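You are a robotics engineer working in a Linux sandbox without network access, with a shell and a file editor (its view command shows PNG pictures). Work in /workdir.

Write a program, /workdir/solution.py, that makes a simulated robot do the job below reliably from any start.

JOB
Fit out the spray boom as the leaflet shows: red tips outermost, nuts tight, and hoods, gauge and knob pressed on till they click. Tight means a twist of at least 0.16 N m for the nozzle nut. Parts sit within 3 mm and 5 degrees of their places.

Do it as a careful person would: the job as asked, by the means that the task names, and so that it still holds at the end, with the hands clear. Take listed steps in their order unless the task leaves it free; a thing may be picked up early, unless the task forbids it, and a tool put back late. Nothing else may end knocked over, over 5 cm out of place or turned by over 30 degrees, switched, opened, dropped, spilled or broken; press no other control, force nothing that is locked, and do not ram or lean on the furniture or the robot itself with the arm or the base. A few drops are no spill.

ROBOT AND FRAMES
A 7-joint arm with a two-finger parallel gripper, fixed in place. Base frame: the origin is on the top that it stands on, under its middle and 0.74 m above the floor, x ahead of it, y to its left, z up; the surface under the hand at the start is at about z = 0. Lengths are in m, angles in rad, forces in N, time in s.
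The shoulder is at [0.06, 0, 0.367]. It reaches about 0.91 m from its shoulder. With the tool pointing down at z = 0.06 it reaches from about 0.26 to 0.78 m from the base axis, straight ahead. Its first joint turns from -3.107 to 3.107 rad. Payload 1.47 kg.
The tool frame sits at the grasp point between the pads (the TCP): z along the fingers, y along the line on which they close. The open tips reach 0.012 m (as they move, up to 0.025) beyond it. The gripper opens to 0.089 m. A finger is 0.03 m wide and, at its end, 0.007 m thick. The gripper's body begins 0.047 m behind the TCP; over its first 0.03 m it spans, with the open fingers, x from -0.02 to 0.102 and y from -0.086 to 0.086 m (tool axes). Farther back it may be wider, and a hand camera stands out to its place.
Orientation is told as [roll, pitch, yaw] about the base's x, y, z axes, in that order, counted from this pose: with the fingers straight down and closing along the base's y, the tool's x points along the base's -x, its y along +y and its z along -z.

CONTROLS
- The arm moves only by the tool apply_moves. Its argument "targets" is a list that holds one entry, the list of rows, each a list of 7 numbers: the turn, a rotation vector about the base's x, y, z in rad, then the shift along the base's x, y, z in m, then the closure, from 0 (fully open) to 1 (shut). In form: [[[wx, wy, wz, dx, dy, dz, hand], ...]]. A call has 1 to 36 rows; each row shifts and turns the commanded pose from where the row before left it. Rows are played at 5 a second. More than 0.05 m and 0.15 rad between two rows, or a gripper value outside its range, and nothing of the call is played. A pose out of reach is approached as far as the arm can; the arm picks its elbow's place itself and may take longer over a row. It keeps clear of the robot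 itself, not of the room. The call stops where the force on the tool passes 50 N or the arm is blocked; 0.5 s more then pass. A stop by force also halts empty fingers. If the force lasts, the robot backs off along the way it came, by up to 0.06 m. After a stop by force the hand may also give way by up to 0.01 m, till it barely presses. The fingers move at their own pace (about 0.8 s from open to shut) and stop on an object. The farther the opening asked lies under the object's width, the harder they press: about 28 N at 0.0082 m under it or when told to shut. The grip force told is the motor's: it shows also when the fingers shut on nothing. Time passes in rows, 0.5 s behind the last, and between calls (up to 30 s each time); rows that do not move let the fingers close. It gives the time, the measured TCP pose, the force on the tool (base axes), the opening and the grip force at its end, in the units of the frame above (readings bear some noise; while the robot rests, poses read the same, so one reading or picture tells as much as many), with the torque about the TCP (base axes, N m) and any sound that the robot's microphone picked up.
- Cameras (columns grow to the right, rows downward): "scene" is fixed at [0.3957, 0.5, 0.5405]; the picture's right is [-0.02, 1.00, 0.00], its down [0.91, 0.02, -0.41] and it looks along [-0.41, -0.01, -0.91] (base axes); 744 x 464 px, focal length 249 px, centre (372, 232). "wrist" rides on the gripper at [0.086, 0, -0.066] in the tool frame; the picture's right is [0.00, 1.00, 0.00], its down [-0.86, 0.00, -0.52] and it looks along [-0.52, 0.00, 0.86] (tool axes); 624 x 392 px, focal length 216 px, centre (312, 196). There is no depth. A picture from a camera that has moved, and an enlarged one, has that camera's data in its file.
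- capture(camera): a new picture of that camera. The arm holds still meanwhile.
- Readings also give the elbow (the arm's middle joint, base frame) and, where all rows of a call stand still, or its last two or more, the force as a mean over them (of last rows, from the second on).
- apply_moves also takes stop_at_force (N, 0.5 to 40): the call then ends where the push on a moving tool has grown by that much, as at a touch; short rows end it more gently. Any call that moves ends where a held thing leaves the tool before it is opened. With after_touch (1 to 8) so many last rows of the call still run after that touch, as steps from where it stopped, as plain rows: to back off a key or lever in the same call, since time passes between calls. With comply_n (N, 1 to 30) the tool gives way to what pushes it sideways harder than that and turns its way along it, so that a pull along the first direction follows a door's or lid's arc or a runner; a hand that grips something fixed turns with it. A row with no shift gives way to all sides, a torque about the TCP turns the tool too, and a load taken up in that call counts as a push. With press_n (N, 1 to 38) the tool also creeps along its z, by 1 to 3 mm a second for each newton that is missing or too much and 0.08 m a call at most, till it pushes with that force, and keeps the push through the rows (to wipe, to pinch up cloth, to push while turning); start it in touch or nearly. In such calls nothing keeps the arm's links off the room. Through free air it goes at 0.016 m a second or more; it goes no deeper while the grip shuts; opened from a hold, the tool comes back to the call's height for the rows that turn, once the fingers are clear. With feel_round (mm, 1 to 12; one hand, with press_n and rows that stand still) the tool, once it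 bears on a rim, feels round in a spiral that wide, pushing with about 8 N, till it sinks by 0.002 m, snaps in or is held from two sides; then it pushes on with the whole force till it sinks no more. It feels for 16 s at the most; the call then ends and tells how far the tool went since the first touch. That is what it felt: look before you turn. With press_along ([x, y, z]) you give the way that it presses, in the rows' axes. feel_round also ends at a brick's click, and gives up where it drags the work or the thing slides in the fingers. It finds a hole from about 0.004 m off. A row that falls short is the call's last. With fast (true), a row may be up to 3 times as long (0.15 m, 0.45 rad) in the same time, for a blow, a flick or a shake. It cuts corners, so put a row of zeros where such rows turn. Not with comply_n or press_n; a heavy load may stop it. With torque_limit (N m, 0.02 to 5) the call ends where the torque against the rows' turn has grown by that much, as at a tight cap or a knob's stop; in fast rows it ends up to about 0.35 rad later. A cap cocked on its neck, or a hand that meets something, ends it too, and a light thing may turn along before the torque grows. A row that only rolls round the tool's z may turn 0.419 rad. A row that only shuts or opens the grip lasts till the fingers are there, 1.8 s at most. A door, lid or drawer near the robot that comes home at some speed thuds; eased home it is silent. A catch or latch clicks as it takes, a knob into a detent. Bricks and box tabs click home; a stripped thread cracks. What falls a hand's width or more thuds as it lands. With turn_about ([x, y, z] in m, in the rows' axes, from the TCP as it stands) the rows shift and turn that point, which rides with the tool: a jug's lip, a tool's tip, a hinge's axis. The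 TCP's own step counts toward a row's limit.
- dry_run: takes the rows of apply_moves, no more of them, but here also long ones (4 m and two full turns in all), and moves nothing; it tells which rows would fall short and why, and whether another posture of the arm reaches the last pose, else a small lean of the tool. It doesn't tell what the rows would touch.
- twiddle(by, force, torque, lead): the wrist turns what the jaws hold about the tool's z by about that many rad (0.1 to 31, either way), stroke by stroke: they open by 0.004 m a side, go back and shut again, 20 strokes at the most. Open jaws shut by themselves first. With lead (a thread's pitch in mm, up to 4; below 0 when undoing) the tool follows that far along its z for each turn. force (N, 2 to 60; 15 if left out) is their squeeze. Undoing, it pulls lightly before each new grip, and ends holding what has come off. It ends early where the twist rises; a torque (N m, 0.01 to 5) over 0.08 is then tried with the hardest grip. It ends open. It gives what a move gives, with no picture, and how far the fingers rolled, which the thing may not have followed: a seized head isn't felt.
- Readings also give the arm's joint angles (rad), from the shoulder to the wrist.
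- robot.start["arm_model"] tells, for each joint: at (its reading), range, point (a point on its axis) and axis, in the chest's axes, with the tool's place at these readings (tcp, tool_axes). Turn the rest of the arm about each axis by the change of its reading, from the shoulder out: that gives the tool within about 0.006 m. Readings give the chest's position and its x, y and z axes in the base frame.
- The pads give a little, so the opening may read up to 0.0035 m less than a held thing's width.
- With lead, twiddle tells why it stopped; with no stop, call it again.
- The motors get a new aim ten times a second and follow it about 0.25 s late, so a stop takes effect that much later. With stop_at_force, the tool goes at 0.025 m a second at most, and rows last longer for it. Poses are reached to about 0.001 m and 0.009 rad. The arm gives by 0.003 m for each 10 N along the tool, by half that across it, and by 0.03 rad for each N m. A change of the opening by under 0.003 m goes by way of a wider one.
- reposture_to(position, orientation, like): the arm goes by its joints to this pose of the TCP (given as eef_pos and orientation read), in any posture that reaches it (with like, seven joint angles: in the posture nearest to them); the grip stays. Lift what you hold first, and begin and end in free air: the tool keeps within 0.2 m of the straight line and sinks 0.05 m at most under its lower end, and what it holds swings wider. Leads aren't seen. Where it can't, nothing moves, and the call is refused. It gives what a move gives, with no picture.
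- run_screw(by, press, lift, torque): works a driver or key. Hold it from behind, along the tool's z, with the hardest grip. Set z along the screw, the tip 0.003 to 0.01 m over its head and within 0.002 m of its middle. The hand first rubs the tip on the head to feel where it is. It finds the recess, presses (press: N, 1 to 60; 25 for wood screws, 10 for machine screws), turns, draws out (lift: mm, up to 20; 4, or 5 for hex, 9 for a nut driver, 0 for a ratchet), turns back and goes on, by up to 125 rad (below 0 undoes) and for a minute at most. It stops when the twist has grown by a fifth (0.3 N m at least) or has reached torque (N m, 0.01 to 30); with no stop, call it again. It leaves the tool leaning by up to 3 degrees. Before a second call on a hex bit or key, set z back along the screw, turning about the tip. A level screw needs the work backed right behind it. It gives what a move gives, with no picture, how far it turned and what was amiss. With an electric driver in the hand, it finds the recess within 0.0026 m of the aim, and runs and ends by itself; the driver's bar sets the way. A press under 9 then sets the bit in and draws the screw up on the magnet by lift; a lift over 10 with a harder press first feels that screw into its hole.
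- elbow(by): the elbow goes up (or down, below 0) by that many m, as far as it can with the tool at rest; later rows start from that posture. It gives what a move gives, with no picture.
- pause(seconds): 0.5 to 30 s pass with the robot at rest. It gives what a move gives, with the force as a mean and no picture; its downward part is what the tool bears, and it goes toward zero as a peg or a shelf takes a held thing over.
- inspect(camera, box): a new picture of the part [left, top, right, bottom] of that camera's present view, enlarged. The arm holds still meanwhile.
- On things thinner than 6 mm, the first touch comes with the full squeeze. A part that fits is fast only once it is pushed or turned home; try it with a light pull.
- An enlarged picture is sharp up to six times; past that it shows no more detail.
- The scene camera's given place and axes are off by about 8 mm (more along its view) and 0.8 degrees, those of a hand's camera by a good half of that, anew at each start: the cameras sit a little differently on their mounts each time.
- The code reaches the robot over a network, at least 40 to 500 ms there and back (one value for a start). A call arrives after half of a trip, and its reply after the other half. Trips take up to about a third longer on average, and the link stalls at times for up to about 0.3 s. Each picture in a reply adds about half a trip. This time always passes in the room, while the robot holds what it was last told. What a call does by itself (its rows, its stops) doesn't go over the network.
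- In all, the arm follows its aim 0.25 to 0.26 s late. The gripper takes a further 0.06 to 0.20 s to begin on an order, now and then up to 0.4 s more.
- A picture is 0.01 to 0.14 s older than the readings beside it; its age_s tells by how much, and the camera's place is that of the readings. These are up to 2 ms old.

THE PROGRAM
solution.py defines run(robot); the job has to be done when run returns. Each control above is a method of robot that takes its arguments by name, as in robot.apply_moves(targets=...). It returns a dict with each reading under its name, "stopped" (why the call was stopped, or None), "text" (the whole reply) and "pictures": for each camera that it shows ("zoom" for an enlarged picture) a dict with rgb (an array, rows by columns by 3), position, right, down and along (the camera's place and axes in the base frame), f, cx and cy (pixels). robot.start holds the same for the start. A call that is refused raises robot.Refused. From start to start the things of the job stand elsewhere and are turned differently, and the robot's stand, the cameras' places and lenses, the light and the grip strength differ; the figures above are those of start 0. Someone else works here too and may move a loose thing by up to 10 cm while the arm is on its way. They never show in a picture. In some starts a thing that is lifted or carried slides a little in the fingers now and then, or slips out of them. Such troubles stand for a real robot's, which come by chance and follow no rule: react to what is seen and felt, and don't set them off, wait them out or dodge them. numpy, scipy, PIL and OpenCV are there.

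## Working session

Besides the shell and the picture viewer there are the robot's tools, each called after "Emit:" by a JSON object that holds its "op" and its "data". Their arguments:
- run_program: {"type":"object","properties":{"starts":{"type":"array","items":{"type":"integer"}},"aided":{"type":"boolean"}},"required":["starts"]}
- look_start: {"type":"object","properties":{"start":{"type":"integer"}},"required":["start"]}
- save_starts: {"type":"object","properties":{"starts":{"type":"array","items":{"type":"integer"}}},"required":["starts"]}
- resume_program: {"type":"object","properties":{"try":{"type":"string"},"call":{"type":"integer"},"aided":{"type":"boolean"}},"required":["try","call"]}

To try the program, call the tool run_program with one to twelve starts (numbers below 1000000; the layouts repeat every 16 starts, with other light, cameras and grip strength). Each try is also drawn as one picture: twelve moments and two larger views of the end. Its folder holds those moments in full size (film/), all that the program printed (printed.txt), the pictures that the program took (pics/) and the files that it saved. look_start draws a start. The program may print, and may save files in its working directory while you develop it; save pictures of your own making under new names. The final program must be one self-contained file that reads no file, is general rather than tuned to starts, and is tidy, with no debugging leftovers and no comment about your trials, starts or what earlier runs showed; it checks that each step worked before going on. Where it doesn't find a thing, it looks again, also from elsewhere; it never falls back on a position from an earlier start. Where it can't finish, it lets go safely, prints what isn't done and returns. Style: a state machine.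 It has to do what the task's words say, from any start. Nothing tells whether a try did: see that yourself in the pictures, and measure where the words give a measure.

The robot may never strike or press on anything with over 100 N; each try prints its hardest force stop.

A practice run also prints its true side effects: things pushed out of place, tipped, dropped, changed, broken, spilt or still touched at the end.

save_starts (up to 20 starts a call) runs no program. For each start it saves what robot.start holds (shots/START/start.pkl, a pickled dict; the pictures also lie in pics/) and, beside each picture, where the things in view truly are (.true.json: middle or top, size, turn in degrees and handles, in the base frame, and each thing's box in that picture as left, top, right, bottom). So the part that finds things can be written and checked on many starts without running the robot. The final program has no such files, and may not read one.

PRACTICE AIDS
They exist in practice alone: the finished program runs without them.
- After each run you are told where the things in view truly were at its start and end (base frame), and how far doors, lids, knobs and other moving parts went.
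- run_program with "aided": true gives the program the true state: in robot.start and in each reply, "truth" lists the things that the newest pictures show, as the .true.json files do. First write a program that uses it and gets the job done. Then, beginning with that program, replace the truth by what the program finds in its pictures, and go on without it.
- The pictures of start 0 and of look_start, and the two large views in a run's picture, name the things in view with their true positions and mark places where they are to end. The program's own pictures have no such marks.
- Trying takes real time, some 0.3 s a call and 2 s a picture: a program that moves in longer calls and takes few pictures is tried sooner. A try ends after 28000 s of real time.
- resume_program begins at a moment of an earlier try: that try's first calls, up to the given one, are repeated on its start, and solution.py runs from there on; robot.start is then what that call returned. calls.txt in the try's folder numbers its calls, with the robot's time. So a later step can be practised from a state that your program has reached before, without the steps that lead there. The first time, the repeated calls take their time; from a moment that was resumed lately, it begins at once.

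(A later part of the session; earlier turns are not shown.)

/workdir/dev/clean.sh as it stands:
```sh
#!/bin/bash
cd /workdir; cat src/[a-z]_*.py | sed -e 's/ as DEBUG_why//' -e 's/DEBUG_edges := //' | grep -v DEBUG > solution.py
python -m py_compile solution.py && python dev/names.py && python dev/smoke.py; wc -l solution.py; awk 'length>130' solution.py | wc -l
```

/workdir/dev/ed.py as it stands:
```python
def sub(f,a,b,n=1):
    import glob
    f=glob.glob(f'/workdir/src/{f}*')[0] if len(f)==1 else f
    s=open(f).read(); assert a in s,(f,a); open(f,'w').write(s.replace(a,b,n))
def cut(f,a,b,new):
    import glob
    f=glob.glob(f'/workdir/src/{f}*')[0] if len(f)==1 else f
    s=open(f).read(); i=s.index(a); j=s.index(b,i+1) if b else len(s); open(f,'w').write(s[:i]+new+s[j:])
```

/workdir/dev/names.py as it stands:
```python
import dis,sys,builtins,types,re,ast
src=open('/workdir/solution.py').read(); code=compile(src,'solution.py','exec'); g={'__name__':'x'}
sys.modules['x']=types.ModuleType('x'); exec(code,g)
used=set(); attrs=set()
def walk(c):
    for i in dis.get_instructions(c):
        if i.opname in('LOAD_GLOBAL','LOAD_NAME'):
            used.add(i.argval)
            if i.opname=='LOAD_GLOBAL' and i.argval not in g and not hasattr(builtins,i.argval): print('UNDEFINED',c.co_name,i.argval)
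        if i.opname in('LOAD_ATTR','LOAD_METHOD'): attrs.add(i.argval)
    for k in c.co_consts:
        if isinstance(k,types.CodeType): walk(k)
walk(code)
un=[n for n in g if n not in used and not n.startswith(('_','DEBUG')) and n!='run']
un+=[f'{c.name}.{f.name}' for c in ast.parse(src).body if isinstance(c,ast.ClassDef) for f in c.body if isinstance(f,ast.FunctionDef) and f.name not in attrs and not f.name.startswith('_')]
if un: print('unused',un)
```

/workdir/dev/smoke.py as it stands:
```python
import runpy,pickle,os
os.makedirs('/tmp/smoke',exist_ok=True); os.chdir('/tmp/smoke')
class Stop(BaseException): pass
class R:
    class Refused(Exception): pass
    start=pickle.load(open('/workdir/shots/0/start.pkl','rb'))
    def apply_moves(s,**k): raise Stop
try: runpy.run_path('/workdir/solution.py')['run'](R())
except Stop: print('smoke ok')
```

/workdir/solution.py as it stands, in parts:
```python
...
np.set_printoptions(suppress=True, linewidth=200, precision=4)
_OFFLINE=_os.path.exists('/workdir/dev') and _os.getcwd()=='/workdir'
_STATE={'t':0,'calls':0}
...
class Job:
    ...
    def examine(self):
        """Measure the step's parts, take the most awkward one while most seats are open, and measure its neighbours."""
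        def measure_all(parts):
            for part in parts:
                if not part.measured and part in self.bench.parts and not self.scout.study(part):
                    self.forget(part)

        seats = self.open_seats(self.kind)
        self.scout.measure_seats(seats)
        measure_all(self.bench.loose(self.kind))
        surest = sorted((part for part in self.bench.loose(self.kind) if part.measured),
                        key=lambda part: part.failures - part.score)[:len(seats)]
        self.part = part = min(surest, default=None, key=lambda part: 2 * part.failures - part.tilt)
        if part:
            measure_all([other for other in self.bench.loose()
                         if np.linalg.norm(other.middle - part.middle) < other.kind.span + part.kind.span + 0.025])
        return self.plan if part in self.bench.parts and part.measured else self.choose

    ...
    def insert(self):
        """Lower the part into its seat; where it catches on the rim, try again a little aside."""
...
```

Emit:
{"op": "run_program", "data": {"starts": [3044,3045,3046,3047,3048,3049,3050,3051,3052,3053,3054,3055]}}

```text
start 3044: the program ran to its end; ended at 1408 s after 834 calls; force stops 0; side effects: none; picture: runs/051_start3044/film.png
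truly, at the start (base frame, m): gauze strainer middle [0.556, -0.284, 0.013], turned -29.0 degrees; red spray tip middle [0.069, -0.491, 0.01], turned -62.0 degrees; gauze strainer middle [0.629, -0.306, 0.013], turned 144.0 degrees; blue spray tip middle [0.181, -0.21, 0.01], turned 29.0 degrees; gauze strainer middle [0.346, -0.231, 0.013], turned 65.0 degrees; blue spray tip middle [-0.226, -0.336, 0.01], turned -129.0 degrees; gauze strainer middle [0.385, -0.162, 0.018], turned -138.0 degrees; red spray tip middle [0.274, -0.119, 0.007], turned -2.0 degrees; nozzle nut middle [0.77, -0.18, 0.011], turned 40.0 degrees; drift hood middle [0.456, 0.022, 0.025], turned -140.0 degrees; nozzle nut middle [0.625, -0.361, 0.011], turned -87.0 degrees; drift hood middle [0.667, -0.163, 0.025], turned -37.0 degrees; nozzle nut middle [0.095, -0.222, 0.011], turned 52.0 degrees; drift hood middle [-0.005, -0.195, 0.025], turned -81.0 degrees; nozzle nut middle [-0.192, -0.409, 0.011], turned 83.0 degrees; drift hood middle [-0.07, -0.308, 0.025], turned -75.0 degrees
truly, at the end (base frame, m): red spray tip middle [0.49, -0.28, 0.077], turned -4.0 degrees; blue spray tip middle [0.35, -0.28, 0.077], turned 86.0 degrees; blue spray tip middle [0.209, -0.28, 0.077], turned -62.0 degrees; red spray tip middle [0.069, -0.28, 0.077], turned 62.0 degrees; nozzle nut middle [0.35, -0.28, 0.069], turned 144.0 degrees; drift hood middle [0.49, -0.28, 0.068], turned -174.0 degrees; nozzle nut middle [0.49, -0.28, 0.068], turned -177.0 degrees; drift hood middle [0.35, -0.28, 0.068], turned -68.0 degrees; nozzle nut middle [0.07, -0.28, 0.068], turned -42.0 degrees; drift hood middle [0.21, -0.28, 0.068], turned -37.0 degrees; nozzle nut middle [0.21, -0.28, 0.069], turned 141.0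 degrees; drift hood middle [0.07, -0.28, 0.068], turned -52.0 degrees; pressure gauge middle [0.28, -0.28, 0.064], turned -140.0 degrees; tap knob middle [0.28, -0.36, 0.065], turned 160.0 degrees; boom pipe middle [0.28, -0.343, 0.041], turned 180.0 degrees; leaflet middle [0.344, -0.566, 0.133], turned -173.0 degrees
The boom is fitted out.

start 3045: the program ran to its end; ended at 1453 s after 831 calls; force stops 0; side effects: none; picture: runs/051_start3045/film.png
truly, at the start (base frame, m): gauze strainer middle [0.557, 0.158, 0.013], turned 88.0 degrees; red spray tip middle [0.335, -0.024, 0.007], turned 69.0 degrees; gauze strainer middle [0.668, 0.292, 0.013], turned 101.0 degrees; blue spray tip middle [0.508, 0.186, 0.01], turned -122.0 degrees; gauze strainer middle [0.322, 0.197, 0.013], turned -176.0 degrees; blue spray tip middle [0.207, -0.166, 0.01], turned -53.0 degrees; gauze strainer middle [0.648, 0.123, 0.013], turned 170.0 degrees; red spray tip middle [0.19, -0.251, 0.01], turned -46.0 degrees; nozzle nut middle [0.797, 0.17, 0.011], turned 162.0 degrees; drift hood middle [0.454, 0.303, 0.025], turned -18.0 degrees; nozzle nut middle [0.547, 0.219, 0.011], turned 131.0 degrees; drift hood middle [0.658, 0.208, 0.025], turned -75.0 degrees; nozzle nut middle [0.126, -0.19, 0.011], turned -179.0 degrees; drift hood middle [0.095, -0.416, 0.025], turned 79.0 degrees; nozzle nut middle [0.352, -0.469, 0.011], turned 167.0 degrees; drift hood middle [0.19, -0.384, 0.025], turned -55.0 degrees
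truly, at the end (base frame, m): red spray tip middle [0.248, -0.219, 0.077], turned 69.0 degrees; blue spray tip middle [0.445, -0.021, 0.077], turned -151.0 degrees; blue spray tip middle [0.346, -0.12, 0.077], turned -50.0 degrees; nozzle nut middle [0.445, -0.021, 0.069], turned 127.0 degrees; drift hood middle [0.445, -0.021, 0.068], turned -58.0 degrees; drift hood middle [0.544, 0.078, 0.068], turned -84.0 degrees; nozzle nut middle [0.346, -0.12, 0.068], turned 164.0 degrees; drift hood middle [0.247, -0.219, 0.068], turned 115.0 degrees; nozzle nut middle [0.247, -0.219, 0.069], turned -112.0 degrees; drift hood middle [0.346, -0.12, 0.068], turned -7.0 degrees; pressure gauge middle [0.396, -0.071, 0.064], turned -16.0 degrees; tap knob middle [0.452, -0.127, 0.065], turned 103.0 degrees; boom pipe middle [0.44, -0.115, 0.041], turned -135.0 degrees; leaflet middle [0.561, -0.285, 0.133], turned -136.0 degrees
[680] forget gauge [0.653 0.215 0.018]
[759] forget gauge [ 0.131 -0.081  0.018]
The boom is fitted out.

start 3046: the program ran to its end; ended at 1520 s after 804 calls; force stops 0; side effects: none; picture: runs/051_start3046/film.png
truly, at the start (base frame, m): gauze strainer middle [0.594, 0.248, 0.013], turned -33.0 degrees; red spray tip middle [0.375, -0.024, 0.01], turned -54.0 degrees; gauze strainer middle [0.294, 0.194, 0.013], turned 58.0 degrees; blue spray tip middle [0.405, 0.005, 0.01], turned -168.0 degrees; gauze strainer middle [0.457, 0.073, 0.013], turned 1.0 degrees; gauze strainer middle [0.481, 0.238, 0.013], turned 97.0 degrees; red spray tip middle [0.205, 0.044, 0.01], turned 107.0 degrees; nozzle nut middle [0.786, 0.015, 0.011], turned 27.0 degrees; drift hood middle [0.514, 0.157, 0.025], turned 90.0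 degrees; nozzle nut middle [0.799, 0.137, 0.011], turned 156.0 degrees; drift hood middle [0.638, 0.121, 0.025], turned 158.0 degrees; nozzle nut middle [0.122, -0.29, 0.011], turned 143.0 degrees; drift hood middle [0.199, -0.364, 0.025], turned 139.0 degrees; nozzle nut middle [0.012, -0.344, 0.011], turned -32.0 degrees; drift hood middle [0.365, -0.482, 0.025], turned 18.0 degrees; pressure gauge middle [0.346, 0.155, 0.018], turned 81.0 degrees
truly, at the end (base frame, m): blue spray tip middle [0.41, -0.056, 0.077], turned -132.0 degrees; blue spray tip middle [0.311, -0.155, 0.077], turned -167.0 degrees; red spray tip middle [0.212, -0.255, 0.077], turned 31.0 degrees; nozzle nut middle [0.508, 0.043, 0.069], turned 148.0 degrees; drift hood middle [0.508, 0.043, 0.068], turned 78.0 degrees; nozzle nut middle [0.409, -0.056, 0.069], turned 138.0 degrees; drift hood middle [0.409, -0.056, 0.068], turned 140.0 degrees; drift hood middle [0.212, -0.255, 0.068], turned 165.0 degrees; nozzle nut middle [0.311, -0.156, 0.068], turned -54.0 degrees; drift hood middle [0.311, -0.156, 0.068], turned 122.0 degrees; pressure gauge middle [0.36, -0.106, 0.064], turned 65.0 degrees; tap knob middle [0.417, -0.163, 0.065], turned -15.0 degrees; boom pipe middle [0.405, -0.15, 0.041], turned -135.0 degrees; leaflet middle [0.592, -0.323, 0.133], turned -129.0 degrees
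The boom is fitted out.

start 3047: the program ran to its end; ended at 1348 s after 787 calls; force stops 0; side effects: none; picture: runs/051_start3047/film.png
truly, at the start (base frame, m): gauze strainer middle [0.694, -0.317, 0.013], turned -177.0 degrees; red spray tip middle [0.107, -0.365, 0.01], turned 79.0 degrees; gauze strainer middle [0.475, -0.224, 0.013], turned 179.0 degrees; blue spray tip middle [0.525, -0.061, 0.01], turned -149.0 degrees; gauze strainer middle [0.651, -0.246, 0.013], turned 2.0 degrees; gauze strainer middle [0.589, -0.037, 0.013], turned 121.0 degrees; red spray tip middle [0.273, -0.229, 0.01], turned -60.0 degrees; nozzle nut middle [0.78, -0.129, 0.011], turned 21.0 degrees; drift hood middle [0.653, -0.174, 0.025], turned 148.0 degrees; nozzle nut middle [0.331, -0.216, 0.011], turned -161.0 degrees; drift hood middle [0.682, -0.396, 0.025], turned -47.0 degrees; nozzle nut middle [0.091, -0.263, 0.011], turned -139.0 degrees; drift hood middle [0.018, -0.412, 0.025], turned -33.0 degrees; nozzle nut middle [-0.058, -0.182, 0.011], turned 12.0 degrees; drift hood middle [0.009, -0.32, 0.025], turned -108.0 degrees; pressure gauge middle [0.397, -0.082, 0.018], turned -25.0 degrees
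truly, at the end (base frame, m): red spray tip middle [0.169, -0.28, 0.077], turned 155.0 degrees; blue spray tip middle [0.45, -0.28, 0.077], turned -177.0 degrees; blue spray tip middle [0.309, -0.28, 0.077], turned -142.0 degrees; red spray tip middle [0.589, -0.28, 0.077], turned 5.0 degrees; nozzle nut middle [0.59, -0.279, 0.068], turned -176.0 degrees; drift hood middle [0.45, -0.28, 0.068], turned 130.0 degrees; nozzle nut middle [0.45, -0.28, 0.068], turned 34.0 degrees; drift hood middle [0.59, -0.279, 0.068], turned 178.0 degrees; nozzle nut middle [0.17, -0.281, 0.069], turned -25.0 degrees; drift hood middle [0.31, -0.28, 0.068], turned 13.0 degrees; nozzle nut middle [0.31, -0.28, 0.069], turned 71.0 degrees; drift hood middle [0.17, -0.281, 0.068], turned -79.0 degrees; pressure gauge middle [0.38, -0.28, 0.064], turned -47.0 degrees; tap knob middle [0.38, -0.36, 0.065], turned 117.0 degrees; boom pipe middle [0.38, -0.343, 0.041], turned -180.0 degrees; leaflet middle [0.284, -0.592, 0.133], turned -175.0 degrees
pick: the part is not between the fingers
[112] forget strainer [ 0.589 -0.037  0.013]
[532] nudges nut 3
The boom is fitted out.

start 3048: the program ran to its end; ended at 1645 s after 892 calls; force stops 0; side effects: none; picture: runs/051_start3048/film.png
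truly, at the start (base frame, m): gauze strainer middle [0.274, 0.669, 0.013], turned -81.0 degrees; red spray tip middle [0.214, 0.386, 0.01], turned 156.0 degrees; gauze strainer middle [0.066, 0.654, 0.013], turned -170.0 degrees; blue spray tip middle [0.206, 0.432, 0.01], turned 120.0 degrees; gauze strainer middle [0.353, 0.548, 0.013], turned -132.0 degrees; blue spray tip middle [0.182, -0.02, 0.01], turned 73.0 degrees; gauze strainer middle [0.232, 0.496, 0.013], turned -7.0 degrees; red spray tip middle [0.06, 0.328, 0.01], turned -173.0 degrees; nozzle nut middle [0.235, 0.571, 0.011], turned 24.0 degrees; drift hood middle [0.468, 0.696, 0.025], turned 152.0 degrees; nozzle nut middle [0.199, 0.659, 0.011], turned -170.0 degrees; drift hood middle [0.357, 0.649, 0.025], turned -67.0 degrees; nozzle nut middle [0.182, -0.211, 0.011], turned -103.0 degrees; drift hood middle [0.391, -0.147, 0.025], turned -146.0 degrees; nozzle nut middle [0.235, -0.062, 0.011], turned 3.0 degrees; drift hood middle [0.289, -0.142, 0.025], turned 69.0 degrees
truly, at the end (base frame, m): red spray tip middle [0.28, 0.49, 0.077], turned 129.0 degrees; blue spray tip middle [0.28, 0.35, 0.077], turned 174.0 degrees; blue spray tip middle [0.28, 0.21, 0.077], turned -135.0 degrees; red spray tip middle [0.28, 0.07, 0.077], turned 115.0 degrees; nozzle nut middle [0.28, 0.35, 0.069], turned -4.0 degrees; drift hood middle [0.28, 0.49, 0.068], turned 158.0 degrees; nozzle nut middle [0.28, 0.49, 0.068], turned 98.0 degrees; drift hood middle [0.28, 0.35, 0.068], turned -76.0 degrees; nozzle nut middle [0.28, 0.21, 0.068], turned -43.0 degrees; drift hood middle [0.28, 0.21, 0.068], turned -75.0 degrees; nozzle nut middle [0.28, 0.07, 0.068], turned -52.0 degrees; drift hood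 middle [0.28, 0.07, 0.068], turned 122.0 degrees; pressure gauge middle [0.28, 0.28, 0.064], turned -73.0 degrees; tap knob middle [0.36, 0.28, 0.065], turned 159.0 degrees; boom pipe middle [0.343, 0.28, 0.041], turned -90.0 degrees; leaflet middle [0.578, 0.397, 0.133], turned -89.0 degrees
[269] nudges strainer 5
[381] changed blue tip False
[389] forget blue tip [ 0.182 -0.02   0.01 ]
The boom is fitted out.

start 3049: the program ran to its end; ended at 1735 s after 913 calls; force stops 0; side effects: none; picture: runs/051_start3049/film.png
truly, at the start (base frame, m): gauze strainer middle [0.42, 0.471, 0.013], turned 169.0 degrees; red spray tip middle [0.46, 0.199, 0.01], turned -53.0 degrees; gauze strainer middle [0.422, 0.359, 0.013], turned -154.0 degrees; blue spray tip middle [0.475, 0.396, 0.01], turned -6.0 degrees; gauze strainer middle [0.539, 0.414, 0.013], turned -80.0 degrees; blue spray tip middle [0.195, -0.248, 0.01], turned -178.0 degrees; gauze strainer middle [0.366, 0.292, 0.013], turned -104.0 degrees; nozzle nut middle [0.548, 0.297, 0.011], turned 47.0 degrees; drift hood middle [0.774, 0.312, 0.025], turned 13.0 degrees; nozzle nut middle [0.379, 0.149, 0.011], turned 13.0 degrees; drift hood middle [0.737, 0.208, 0.025], turned -150.0 degrees; nozzle nut middle [0.095, -0.307, 0.011], turned 31.0 degrees; drift hood middle [0.4, -0.299, 0.025], turned -103.0 degrees; nozzle nut middle [0.274, -0.289, 0.011], turned 98.0 degrees; drift hood middle [0.059, -0.236, 0.025], turned -51.0 degrees; pressure gauge middle [0.242, 0.196, 0.018], turned -97.0 degrees
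truly, at the end (base frame, m): blue spray tip middle [0.445, 0.12, 0.077], turned -35.0 degrees; blue spray tip middle [0.346, 0.021, 0.077], turned -114.0 degrees; drift hood middle [0.445, 0.12, 0.068], turned 8.0 degrees; nozzle nut middle [0.445, 0.12, 0.068], turned -1.0 degrees; drift hood middle [0.544, 0.219, 0.068], turned -144.0 degrees; nozzle nut middle [0.247, -0.078, 0.069], turned 96.0 degrees; drift hood middle [0.346, 0.021, 0.068], turned 31.0 degrees; nozzle nut middle [0.346, 0.021, 0.068], turned 66.0 degrees; drift hood middle [0.247, -0.078, 0.068], turned 15.0 degrees; pressure gauge middle [0.395, 0.071, 0.064], turned -129.0 degrees; tap knob middle [0.452, 0.014, 0.065], turned -123.0 degrees; boom pipe middle [0.44, 0.026, 0.041], turned -135.0 degrees; leaflet middle [0.6, -0.116, 0.133], turned -137.0 degrees
[306] changed red tip False
[311] forget red tip [ 0.151 -0.067  0.01 ]
[318] forget red tip [ 0.136 -0.069  0.01 ]
[328] forget red tip [ 0.184 -0.06   0.01 ]
[341] relocate red tip 42 0
The boom is fitted out.

start 3050: the program ran to its end; ended at 1542 s after 784 calls; force stops 0; side effects: none; picture: runs/051_start3050/film.png
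truly, at the start (base frame, m): gauze strainer middle [0.323, 0.682, 0.013], turned -33.0 degrees; red spray tip middle [0.099, 0.249, 0.01], turned -66.0 degrees; gauze strainer middle [0.454, 0.563, 0.013], turned -17.0 degrees; blue spray tip middle [0.284, 0.034, 0.01], turned 134.0 degrees; gauze strainer middle [0.271, 0.499, 0.013], turned -22.0 degrees; blue spray tip middle [0.272, -0.036, 0.01], turned 6.0 degrees; gauze strainer middle [0.241, 0.324, 0.013], turned -19.0 degrees; red spray tip middle [0.136, 0.261, 0.01], turned 137.0 degrees; nozzle nut middle [0.155, 0.522, 0.011], turned 106.0 degrees; drift hood middle [0.396, 0.564, 0.025], turned -1.0 degrees; nozzle nut middle [0.389, 0.485, 0.011], turned -12.0 degrees; drift hood middle [0.039, 0.481, 0.025], turned -5.0 degrees; nozzle nut middle [0.212, -0.267, 0.011], turned 158.0 degrees; drift hood middle [0.337, -0.126, 0.025], turned 23.0 degrees; nozzle nut middle [0.52, -0.132, 0.011], turned -174.0 degrees; drift hood middle [0.379, -0.229, 0.025], turned -62.0 degrees
truly, at the end (base frame, m): red spray tip middle [0.329, -0.03, 0.077], turned -155.0 degrees; blue spray tip middle [0.329, 0.109, 0.077], turned 158.0 degrees; blue spray tip middle [0.329, 0.249, 0.077], turned 52.0 degrees; nozzle nut middle [0.33, 0.39, 0.068], turned -12.0 degrees; drift hood middle [0.33, 0.39, 0.068], turned -6.0 degrees; nozzle nut middle [0.33, 0.25, 0.069], turned -42.0 degrees; drift hood middle [0.33, 0.25, 0.068], turned -56.0 degrees; drift hood middle [0.329, 0.11, 0.068], turned 97.0 degrees; nozzle nut middle [0.329, 0.11, 0.069], turned -141.0 degrees; drift hood middle [0.329, -0.03, 0.068], turned -30.0 degrees; pressure gauge middle [0.329, 0.18, 0.064], turned 54.0 degrees; tap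 knob middle [0.409, 0.18, 0.065], turned -122.0 degrees; boom pipe middle [0.392, 0.18, 0.041], turned -90.0 degrees; leaflet middle [0.607, 0.174, 0.133], turned -89.0 degrees
The boom is fitted out.

start 3051: the program ran to its end; ended at 1557 s after 805 calls; force stops 0; side effects: none; picture: runs/051_start3051/film.png
truly, at the start (base frame, m): gauze strainer middle [0.169, 0.617, 0.013], turned -173.0 degrees; red spray tip middle [0.274, 0.24, 0.007], turned -98.0 degrees; gauze strainer middle [0.268, 0.092, 0.013], turned -84.0 degrees; blue spray tip middle [0.154, 0.31, 0.01], turned -52.0 degrees; gauze strainer middle [0.127, 0.449, 0.013], turned 137.0 degrees; blue spray tip middle [0.465, -0.062, 0.01], turned 148.0 degrees; gauze strainer middle [0.268, 0.561, 0.013], turned 173.0 degrees; red spray tip middle [0.173, -0.195, 0.01], turned -6.0 degrees; nozzle nut middle [0.109, 0.586, 0.011], turned -59.0 degrees; drift hood middle [0.415, 0.603, 0.025], turned 45.0 degrees; nozzle nut middle [0.349, 0.526, 0.011], turned -115.0 degrees; drift hood middle [0.255, 0.316, 0.025], turned -162.0 degrees; nozzle nut middle [0.253, 0.172, 0.011], turned -39.0 degrees; drift hood middle [0.506, -0.198, 0.025], turned 166.0 degrees; nozzle nut middle [0.56, -0.104, 0.011], turned -18.0 degrees; drift hood middle [0.22, -0.122, 0.025], turned 24.0 degrees
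truly, at the end (base frame, m): red spray tip middle [0.33, 0.44, 0.077], turned 45.0 degrees; blue spray tip middle [0.33, 0.3, 0.077], turned -72.0 degrees; blue spray tip middle [0.33, 0.16, 0.077], turned -173.0 degrees; red spray tip middle [0.329, 0.02, 0.077], turned 56.0 degrees; nozzle nut middle [0.33, 0.3, 0.069], turned -114.0 degrees; drift hood middle [0.33, 0.44, 0.068], turned 44.0 degrees; nozzle nut middle [0.33, 0.44, 0.068], turned 135.0 degrees; drift hood middle [0.33, 0.3, 0.068], turned -157.0 degrees; nozzle nut middle [0.33, 0.16, 0.069], turned -169.0 degrees; drift hood middle [0.33, 0.02, 0.068], turned -162.0 degrees; nozzle nut middle [0.33, 0.02, 0.069], turned 0.0 degrees; drift hood middle [0.33, 0.16, 0.068], turned 91.0 degrees; pressure gauge middle [0.33, 0.23, 0.064], turned -92.0 degrees; tap knob middle [0.41, 0.23, 0.065], turned 171.0 degrees; boom pipe middle [0.393, 0.23, 0.041], turned -90.0 degrees; leaflet middle [0.618, 0.233, 0.133], turned -94.0 degrees
The boom is fitted out.

start 3052: the program ran to its end; ended at 1668 s after 894 calls; force stops 0; side effects: none; picture: runs/051_start3052/film.png
truly, at the start (base frame, m): gauze strainer middle [0.3, -0.082, 0.013], turned 0.0 degrees; red spray tip middle [0.326, 0.092, 0.01], turned -39.0 degrees; gauze strainer middle [0.586, 0.075, 0.013], turned 178.0 degrees; blue spray tip middle [0.451, 0.064, 0.01], turned -10.0 degrees; gauze strainer middle [0.208, -0.149, 0.013], turned 87.0 degrees; blue spray tip middle [0.396, 0.004, 0.01], turned 173.0 degrees; gauze strainer middle [0.53, 0.108, 0.013], turned -141.0 degrees; red spray tip middle [0.124, -0.359, 0.01], turned -151.0 degrees; nozzle nut middle [0.527, 0.168, 0.011], turned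 21.0 degrees; drift hood middle [0.294, 0.183, 0.025], turned 5.0 degrees; nozzle nut middle [0.544, 0.338, 0.011], turned 27.0 degrees; drift hood middle [0.656, 0.336, 0.025], turned 102.0 degrees; nozzle nut middle [0.146, -0.32, 0.011], turned 59.0 degrees; drift hood middle [0.347, -0.441, 0.025], turned -131.0 degrees; nozzle nut middle [-0.008, -0.306, 0.011], turned -173.0 degrees; drift hood middle [0.177, -0.524, 0.025], turned -63.0 degrees
truly, at the end (base frame, m): blue spray tip middle [0.31, -0.156, 0.077], turned 11.0 degrees; blue spray tip middle [0.41, -0.057, 0.077], turned -151.0 degrees; red spray tip middle [0.212, -0.254, 0.077], turned -114.0 degrees; nozzle nut middle [0.41, -0.057, 0.068], turned -96.0 degrees; drift hood middle [0.509, 0.042, 0.068], turned -30.0 degrees; nozzle nut middle [0.509, 0.042, 0.069], turned -6.0 degrees; drift hood middle [0.41, -0.057, 0.068], turned 63.0 degrees; nozzle nut middle [0.212, -0.254, 0.069], turned 142.0 degrees; drift hood middle [0.311, -0.156, 0.068], turned -106.0 degrees; nozzle nut middle [0.311, -0.156, 0.068], turned 162.0 degrees; drift hood middle [0.212, -0.254, 0.068], turned -83.0 degrees; pressure gauge middle [0.36, -0.106, 0.064], turned 40.0 degrees; tap knob middle [0.417, -0.163, 0.065], turned -104.0 degrees; boom pipe middle [0.405, -0.151, 0.041], turned -135.0 degrees; leaflet middle [0.61, -0.274, 0.133], turned -125.0 degrees
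[527] changed nut False
[616] nudges nut 3
carry: the part has slipped out of the fingers
[697] forget hood [ 0.212 -0.255  0.068]
[697] not seated hood
The boom is fitted out.

start 3053: the program ran to its end; ended at 1374 s after 793 calls; force stops 0; side effects: none; picture: runs/051_start3053/film.png
truly, at the start (base frame, m): gauze strainer middle [0.285, 0.382, 0.013], turned -14.0 degrees; red spray tip middle [0.158, 0.253, 0.01], turned -178.0 degrees; gauze strainer middle [0.419, 0.499, 0.013], turned -94.0 degrees; blue spray tip middle [0.281, 0.285, 0.01], turned -30.0 degrees; gauze strainer middle [0.076, 0.555, 0.013], turned -49.0 degrees; blue spray tip middle [0.262, -0.282, 0.01], turned -26.0 degrees; gauze strainer middle [0.28, 0.242, 0.013], turned -109.0 degrees; red spray tip middle [0.247, 0.142, 0.01], turned -123.0 degrees; nozzle nut middle [0.432, 0.637, 0.011], turned 24.0 degrees; drift hood middle [0.149, 0.516, 0.025], turned -176.0 degrees; nozzle nut middle [0.248, 0.458, 0.011], turned -67.0 degrees; drift hood middle [0.212, 0.734, 0.025], turned 35.0 degrees; nozzle nut middle [0.581, -0.125, 0.011], turned 26.0 degrees; drift hood middle [0.446, -0.136, 0.025], turned 11.0 degrees; nozzle nut middle [0.352, -0.089, 0.011], turned -10.0 degrees; drift hood middle [0.221, -0.119, 0.025], turned 103.0 degrees
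truly, at the end (base frame, m): blue spray tip middle [0.33, 0.3, 0.077], turned 14.0 degrees; blue spray tip middle [0.33, 0.16, 0.077], turned 61.0 degrees; red spray tip middle [0.33, 0.02, 0.077], turned -123.0 degrees; drift hood middle [0.33, 0.44, 0.068], turned 164.0 degrees; nozzle nut middle [0.33, 0.3, 0.068], turned -75.0 degrees; drift hood middle [0.33, 0.3, 0.068], turned 7.0 degrees; nozzle nut middle [0.33, 0.02, 0.068], turned -46.0 degrees; drift hood middle [0.33, 0.16, 0.068], turned 61.0 degrees; nozzle nut middle [0.33, 0.16, 0.069], turned 38.0 degrees; drift hood middle [0.33, 0.02, 0.068], turned 141.0 degrees; pressure gauge middle [0.33, 0.23, 0.064], turned 35.0 degrees; tap knob middle [0.41, 0.23, 0.065], turned -103.0 degrees; boom pipe middle [0.393, 0.23, 0.041], turned -90.0 degrees; leaflet middle [0.63, 0.329, 0.133], turned -80.0 degrees
The boom is fitted out.

start 3054: the program ran to its end; ended at 1420 s after 838 calls; force stops 0; side effects: none; picture: runs/051_start3054/film.png
truly, at the start (base frame, m): gauze strainer middle [0.738, 0.21, 0.013], turned 57.0 degrees; red spray tip middle [0.364, 0.162, 0.01], turned 154.0 degrees; gauze strainer middle [0.195, -0.03, 0.013], turned 178.0 degrees; blue spray tip middle [0.229, 0.026, 0.01], turned -33.0 degrees; gauze strainer middle [0.578, 0.071, 0.013], turned -42.0 degrees; blue spray tip middle [0.36, -0.035, 0.01], turned 68.0 degrees; gauze strainer middle [0.348, 0.292, 0.013], turned 127.0 degrees; red spray tip middle [0.014, -0.215, 0.01], turned -118.0 degrees; nozzle nut middle [0.418, 0.188, 0.011], turned -117.0 degrees; drift hood middle [0.656, 0.126, 0.025], turned -3.0 degrees; nozzle nut middle [0.392, 0.248, 0.011], turned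 -102.0 degrees; drift hood middle [0.616, 0.256, 0.025], turned 31.0 degrees; nozzle nut middle [0.074, -0.277, 0.011], turned 158.0 degrees; drift hood middle [0.163, -0.319, 0.025], turned 124.0 degrees; nozzle nut middle [0.303, -0.457, 0.011], turned 69.0 degrees; drift hood middle [0.066, -0.417, 0.025], turned 45.0 degrees
truly, at the end (base frame, m): blue spray tip middle [0.311, -0.155, 0.077], turned -69.0 degrees; blue spray tip middle [0.41, -0.056, 0.077], turned 106.0 degrees; red spray tip middle [0.212, -0.254, 0.077], turned -66.0 degrees; drift hood middle [0.41, -0.056, 0.068], turned -24.0 degrees; nozzle nut middle [0.41, -0.056, 0.069], turned -164.0 degrees; drift hood middle [0.509, 0.043, 0.068], turned 14.0 degrees; nozzle nut middle [0.212, -0.254, 0.069], turned -168.0 degrees; drift hood middle [0.311, -0.155, 0.068], turned -146.0 degrees; nozzle nut middle [0.311, -0.155, 0.069], turned -164.0 degrees; drift hood middle [0.212, -0.254, 0.068], turned 77.0 degrees; pressure gauge middle [0.36, -0.106, 0.064], turned 88.0 degrees; tap knob middle [0.417, -0.162, 0.065], turned -81.0 degrees; boom pipe middle [0.405, -0.15, 0.041], turned -135.0 degrees; leaflet middle [0.552, -0.354, 0.133], turned -133.0 degrees
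[798] nudges knob 3
The boom is fitted out.

start 3055: the program ran to its end; ended at 1495 s after 804 calls; force stops 0; side effects: none; picture: runs/051_start3055/film.png
truly, at the start (base frame, m): gauze strainer middle [0.454, 0.218, 0.013], turned -25.0 degrees; red spray tip middle [0.17, -0.044, 0.01], turned -49.0 degrees; gauze strainer middle [0.76, 0.065, 0.013], turned -130.0 degrees; blue spray tip middle [0.156, -0.181, 0.01], turned 43.0 degrees; gauze strainer middle [0.789, 0.121, 0.013], turned -138.0 degrees; blue spray tip middle [0.128, -0.285, 0.01], turned 54.0 degrees; gauze strainer middle [0.433, 0.035, 0.013], turned -118.0 degrees; red spray tip middle [0.269, -0.087, 0.01], turned 165.0 degrees; nozzle nut middle [0.767, 0.331, 0.011], turned 121.0 degrees; drift hood middle [0.499, 0.281, 0.025], turned 82.0 degrees; nozzle nut middle [0.486, 0.095, 0.011], turned 85.0 degrees; drift hood middle [0.626, 0.242, 0.025], turned -69.0 degrees; nozzle nut middle [0.322, -0.342, 0.011], turned -44.0 degrees; drift hood middle [0.395, -0.391, 0.025], turned 71.0 degrees; nozzle nut middle [0.222, -0.26, 0.011], turned 16.0 degrees; drift hood middle [0.161, -0.435, 0.025], turned -123.0 degrees
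truly, at the end (base frame, m): red spray tip middle [0.282, -0.184, 0.077], turned -66.0 degrees; blue spray tip middle [0.48, 0.014, 0.077], turned 106.0 degrees; blue spray tip middle [0.381, -0.085, 0.077], turned 117.0 degrees; red spray tip middle [0.579, 0.113, 0.077], turned -146.0 degrees; nozzle nut middle [0.579, 0.113, 0.068], turned 18.0 degrees; drift hood middle [0.48, 0.014, 0.068], turned 49.0 degrees; nozzle nut middle [0.48, 0.014, 0.069], turned 132.0 degrees; drift hood middle [0.579, 0.113, 0.068], turned -78.0 degrees; nozzle nut middle [0.381, -0.085, 0.069], turned -1.0 degrees; drift hood middle [0.381, -0.085, 0.068], turned 113.0 degrees; drift hood middle [0.282, -0.184, 0.068], turned -86.0 degrees; pressure gauge middle [0.431, -0.036, 0.064], turned 97.0 degrees; tap knob middle [0.487, -0.092, 0.065], turned 164.0 degrees; boom pipe middle [0.475, -0.08, 0.041], turned -135.0 degrees; leaflet middle [0.651, -0.212, 0.133], turned -130.0 degrees
The boom is fitted out.
```

```bash
cd /workdir; cat /tmp/a0; cat dev/lg.sh; dev/lg.sh 051_start3045 675 770 'fit |plan ' | cut -c1-170 | head -60; echo; dev/lg.sh 051_start3049 300 345 'plan ' | cut -c1-170 | head -70
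```

```text
('blue tip', 'strainer') [0.2  0.24 0.36 0.25 0.19 0.06 0.27 0.27 0.05 0.04]
('gauge', 'hood') [0.   0.   0.   0.   0.   0.   0.29 0.   0.   0.  ]
('gauge', 'strainer') [-0.82 -0.9  -0.91 -0.88 -0.92 -0.88 -0.89 -0.88 -0.89 -0.83]
('hood', 'strainer') [0.24 0.24 0.31 0.23 0.2  0.23 0.26 0.23 0.22 0.25]
('knob', 'hood') [0.   0.   0.   0.08 0.   0.13 0.   0.   0.   0.  ]
('knob', 'red tip') [-0.74 -0.71 -0.73 -0.71 -0.71 -0.71 -0.73 -0.72 -0.69 -0.73]
('knob', 'strainer') [0.4  0.34 0.34 0.37 0.35 0.34 0.34 0.32 0.39 0.32]
('nut', 'strainer') [0.26 0.21 0.22 0.24 0.37 0.33 0.22 0.25 0.19 0.32]
('red tip', 'knob') [-0.86 -0.67 -0.77 -0.77 -0.81 -0.86 -0.88 -0.82 -0.85 -0.72]
('red tip', 'strainer') [0.16 0.1  0.19 0.15 0.2  0.17 0.16 0.15 0.   0.12]
('strainer', 'gauge') [-0.76 -0.79 -0.8  -0.81 -0.85 -0.79 -0.74 -0.8  -0.85 -0.79]
#!/bin/bash
# lg.sh run from to [exclude-regex]
awk -v a=$2 -v b=$3 '{n=substr($1,2)+0} n>=a&&n<=b' /workdir/runs/$1/log.txt | grep -Ev "${4:-^$}" | sed -E 's/^\[([0-9]+) [0-9]+\]/\1/; s/ +/ /g' | cut -c1-${W:-170}
680 !! forget gauge [0.653 0.215 0.018]
680 == plan
680 PLAN hood -> nozzle 4 tilt 0->0 slant 0 foot [ 0. 0. 34.4] hc 0.10 lean 0 play 12 cost 0.00
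680 == approach
686 == pick
687 pick miss [ 0.2115 -0.1062 0.3361]
688 gap 0.0555 0.056 [ 0.2115 -0.1062 0.6361]
689 == carry
692 == align
693 in hand [-0.0377 0.0115 0.0818] 0.8483 
693 == insert
694 foot 0.0937 0.0938 [ 0.8047 -0.093 ] [-0.2, 0.1, -0.1]
695 foot 0.054 0.0544 [-0.4953 1.207 ] [-0.3, 0.2, -0.8]
696 foot 0.0475 0.0487 [0.0047 0.807 ] [-0.1, -0.4, 1.3]
697 > apply_moves None snap
697 foot 0.035 0.0414 [0.8047 0.407 ] [-4.6, -0.6, 13.5]
697 == release
699 == check
700 judge [-0.1658 0.1701 -7.766 ] 0.1985
700 == fasten
700 == accept
700 == choose
700 STEP hood ['nozzle 2', 'nozzle 3'] 1
700 == examine
700 == plan
700 PLAN hood -> nozzle 2 tilt 0->0 slant 0 foot [ 0. 0. 34.4] hc 0.10 lean 0 play 12 cost 0.00
700 == approach
708 == pick
710 pick miss [ 0.0543 0.3876 -0.5644]
711 gap 0.0544 0.056 [-0.1457 0.2876 0.4356]
712 == carry
715 == align
716 in hand [0.1264 0.0356 0.0333] 0.8528 
716 == insert
717 foot 0.0937 0.0937 [-1.2426 -0.4397] [-0.4, 1.0, 0.4]
718 foot 0.054 0.0542 [ 0.4574 -0.8397] [-0.3, 0.2, -0.3]
719 foot 0.0475 0.0487 [ 0.2574 -0.3397] [-0.2, -0.6, 0.6]
720 > apply_moves None snap
720 foot 0.035 0.0402 [ 0.7574 -0.3397] [-2.4, 3.3, 11.0]
720 == release
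722 == check
723 judge [ 0.0769 -0.0082 -7.5134] 0.3648
723 == fasten
723 == accept
723 == choose
723 STEP hood ['nozzle 3'] 1
723 == examine
723 == plan
723 PLAN hood -> nozzle 3 tilt 0->0 slant 0 foot [ 0. 0. 34.4] hc 0.10 lean 0 play 12 cost 0.00
723 == approach
730 == pick
731 pick miss [ 0.5411 -0.0251 -0.2648]
732 gap 0.0561 0.056 [ 0.4411 -0.0251 -0.2648]
733 == carry
736 == align
737 in hand [0.0706 0.0541 0.134 ] 0.866 
737 == insert
738 foot 0.0937 0.0937 [-0.6253 0.8248] [0.0, -0.5, 0.3]
739 foot 0.054 0.054 [0.3747 0.5248] [0.3, -0.3, 0.3]
740 foot 0.0475 0.0481 [0.4747 0.4248] [0.3, 0.9, -1.0]

305 fit red tip 1 [ 0.1495 -0.0667 0.01 ] 0.0 
306 !! changed red tip False
306 == choose
306 STEP red tip ['nozzle 1'] 2
306 == examine
311 !! forget red tip [ 0.151 -0.067 0.01 ]
311 == choose
311 STEP red tip ['nozzle 1'] 3
311 == examine
318 fit red tip 2 [ 0.1396 -0.0689 0.01 ] 0.2831 
318 fit red tip 2 [ 0.1375 -0.0691 0.0094] 0.3978 
318 fit red tip 2 [ 0.138 -0.0691 0.0116] 0.4434 
318 fit knob 2 [ 0.137 -0.0567 0.01 ] 0.1277 
318 fit knob 2 [ 0.1409 -0.0644 0.0182] 0.2005 
318 fit knob 2 [ 0.1398 -0.0656 0.0215] 0.2514 
318 !! forget red tip [ 0.136 -0.069 0.01 ]
318 == choose
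318 STEP red tip ['nozzle 1'] 4
318 == search
321 search [-0.06 -0.28 0.02] 1921 [0, 1, 2, 4, 4, 1, 1]
321 == examine
328 fit red tip 2 [ 0.186 -0.0588 0.022 ] 0.2424 
328 fit red tip 2 [ 0.1859 -0.0588 0.0094] 0.41 
328 fit red tip 2 [ 0.1858 -0.059 0.0108] 0.4212 
328 fit knob 2 [ 0.1851 -0.0599 0.01 ] 0.1731 
328 fit knob 2 [ 0.1978 -0.0619 0.0302] 0.1973 
328 fit knob 2 [ 0.1897 -0.0639 0.019 ] 0.2408 
328 !! forget red tip [ 0.184 -0.06 0.01 ]
328 == choose
328 STEP red tip ['nozzle 1'] 5
328 == search
331 search [-0.08 -0.24 0.02] 1984 [0, 0, 2, 4, 4, 1, 1]
334 search [-0.04 -0.16 0.02] 1887 [0, 1, 2, 4, 4, 1, 1]
334 == examine
341 fit red tip 2 [ 0.2078 -0.0545 0.01 ] 0.3185 
341 fit red tip 2 [ 0.2062 -0.0546 0.0094] 0.6514 
341 fit red tip 2 [ 0.2059 -0.0548 0.0094] 0.6699 
341 == plan
341 PLAN red tip -> [ 0.226 -0.3959 0.01 ] tilt 42->0 slant -6 foot [12. 0. 5.1] hc 1.28 lean 6 play 12 cost 2.30
341 !! relocate red tip 42 0
341 == approach
```

```bash
cd /workdir; export OMP_NUM_THREADS=1 OPENBLAS_NUM_THREADS=1; python - <<'E'
import sys; sys.path.insert(0,'/workdir/dev')
from ed import *
sub('j','"""Measure the step\'s parts, take the most awkward one while most seats are open, and measure its neighbours."""',
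 '"""Of the step\'s surest parts, take the most awkward one while most seats are open, and measure its neighbours."""')
E
dev/clean.sh; cp solution.py dev/clean_v10.py; rm -rf src_v10; cp -r src src_v10; diff dev/clean_v9.py dev/clean_v10.py
```

```text
smoke ok
1960 solution.py
0
228a229
>     score: float = 0.0      # how well it fits these
759c760
<             "white": (redder + yellower < -0.1) & (logs[..., 2] > 0.05),
---
>             "white": (abs(redder + yellower + 0.3) < 0.2) & (logs[..., 2] > 0.05),
1298a1300
>             part.score = score
1691c1693
<         return len(self.bench.loose(self.kind)) >= len(self.open_seats(self.kind))
---
>         return sum(part.failures < 3 for part in self.bench.loose(self.kind)) >= len(self.open_seats(self.kind))
1702c1704
<         """Measure the step's parts, take the most awkward one while most seats are open, and measure its neighbours."""
---
>         """Of the step's surest parts, take the most awkward one while most seats are open, and measure its neighbours."""
1708c1710,1711
<         self.scout.measure_seats(self.open_seats(self.kind))
---
>         seats = self.open_seats(self.kind)
>         self.scout.measure_seats(seats)
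1710,1711c1713,1715
<         self.part = part = min((part for part in self.bench.loose(self.kind) if part.measured), default=None,
<                                key=lambda part: 2 * part.failures - part.tilt)
---
>         surest = sorted((part for part in self.bench.loose(self.kind) if part.measured),
>                         key=lambda part: part.failures - part.score)[:len(seats)]
>         self.part = part = min(surest, default=None, key=lambda part: 2 * part.failures - part.tilt)
1753a1758,1759
>             part.failures += 1
>             self.planner.failed.append(stance.pose)
```

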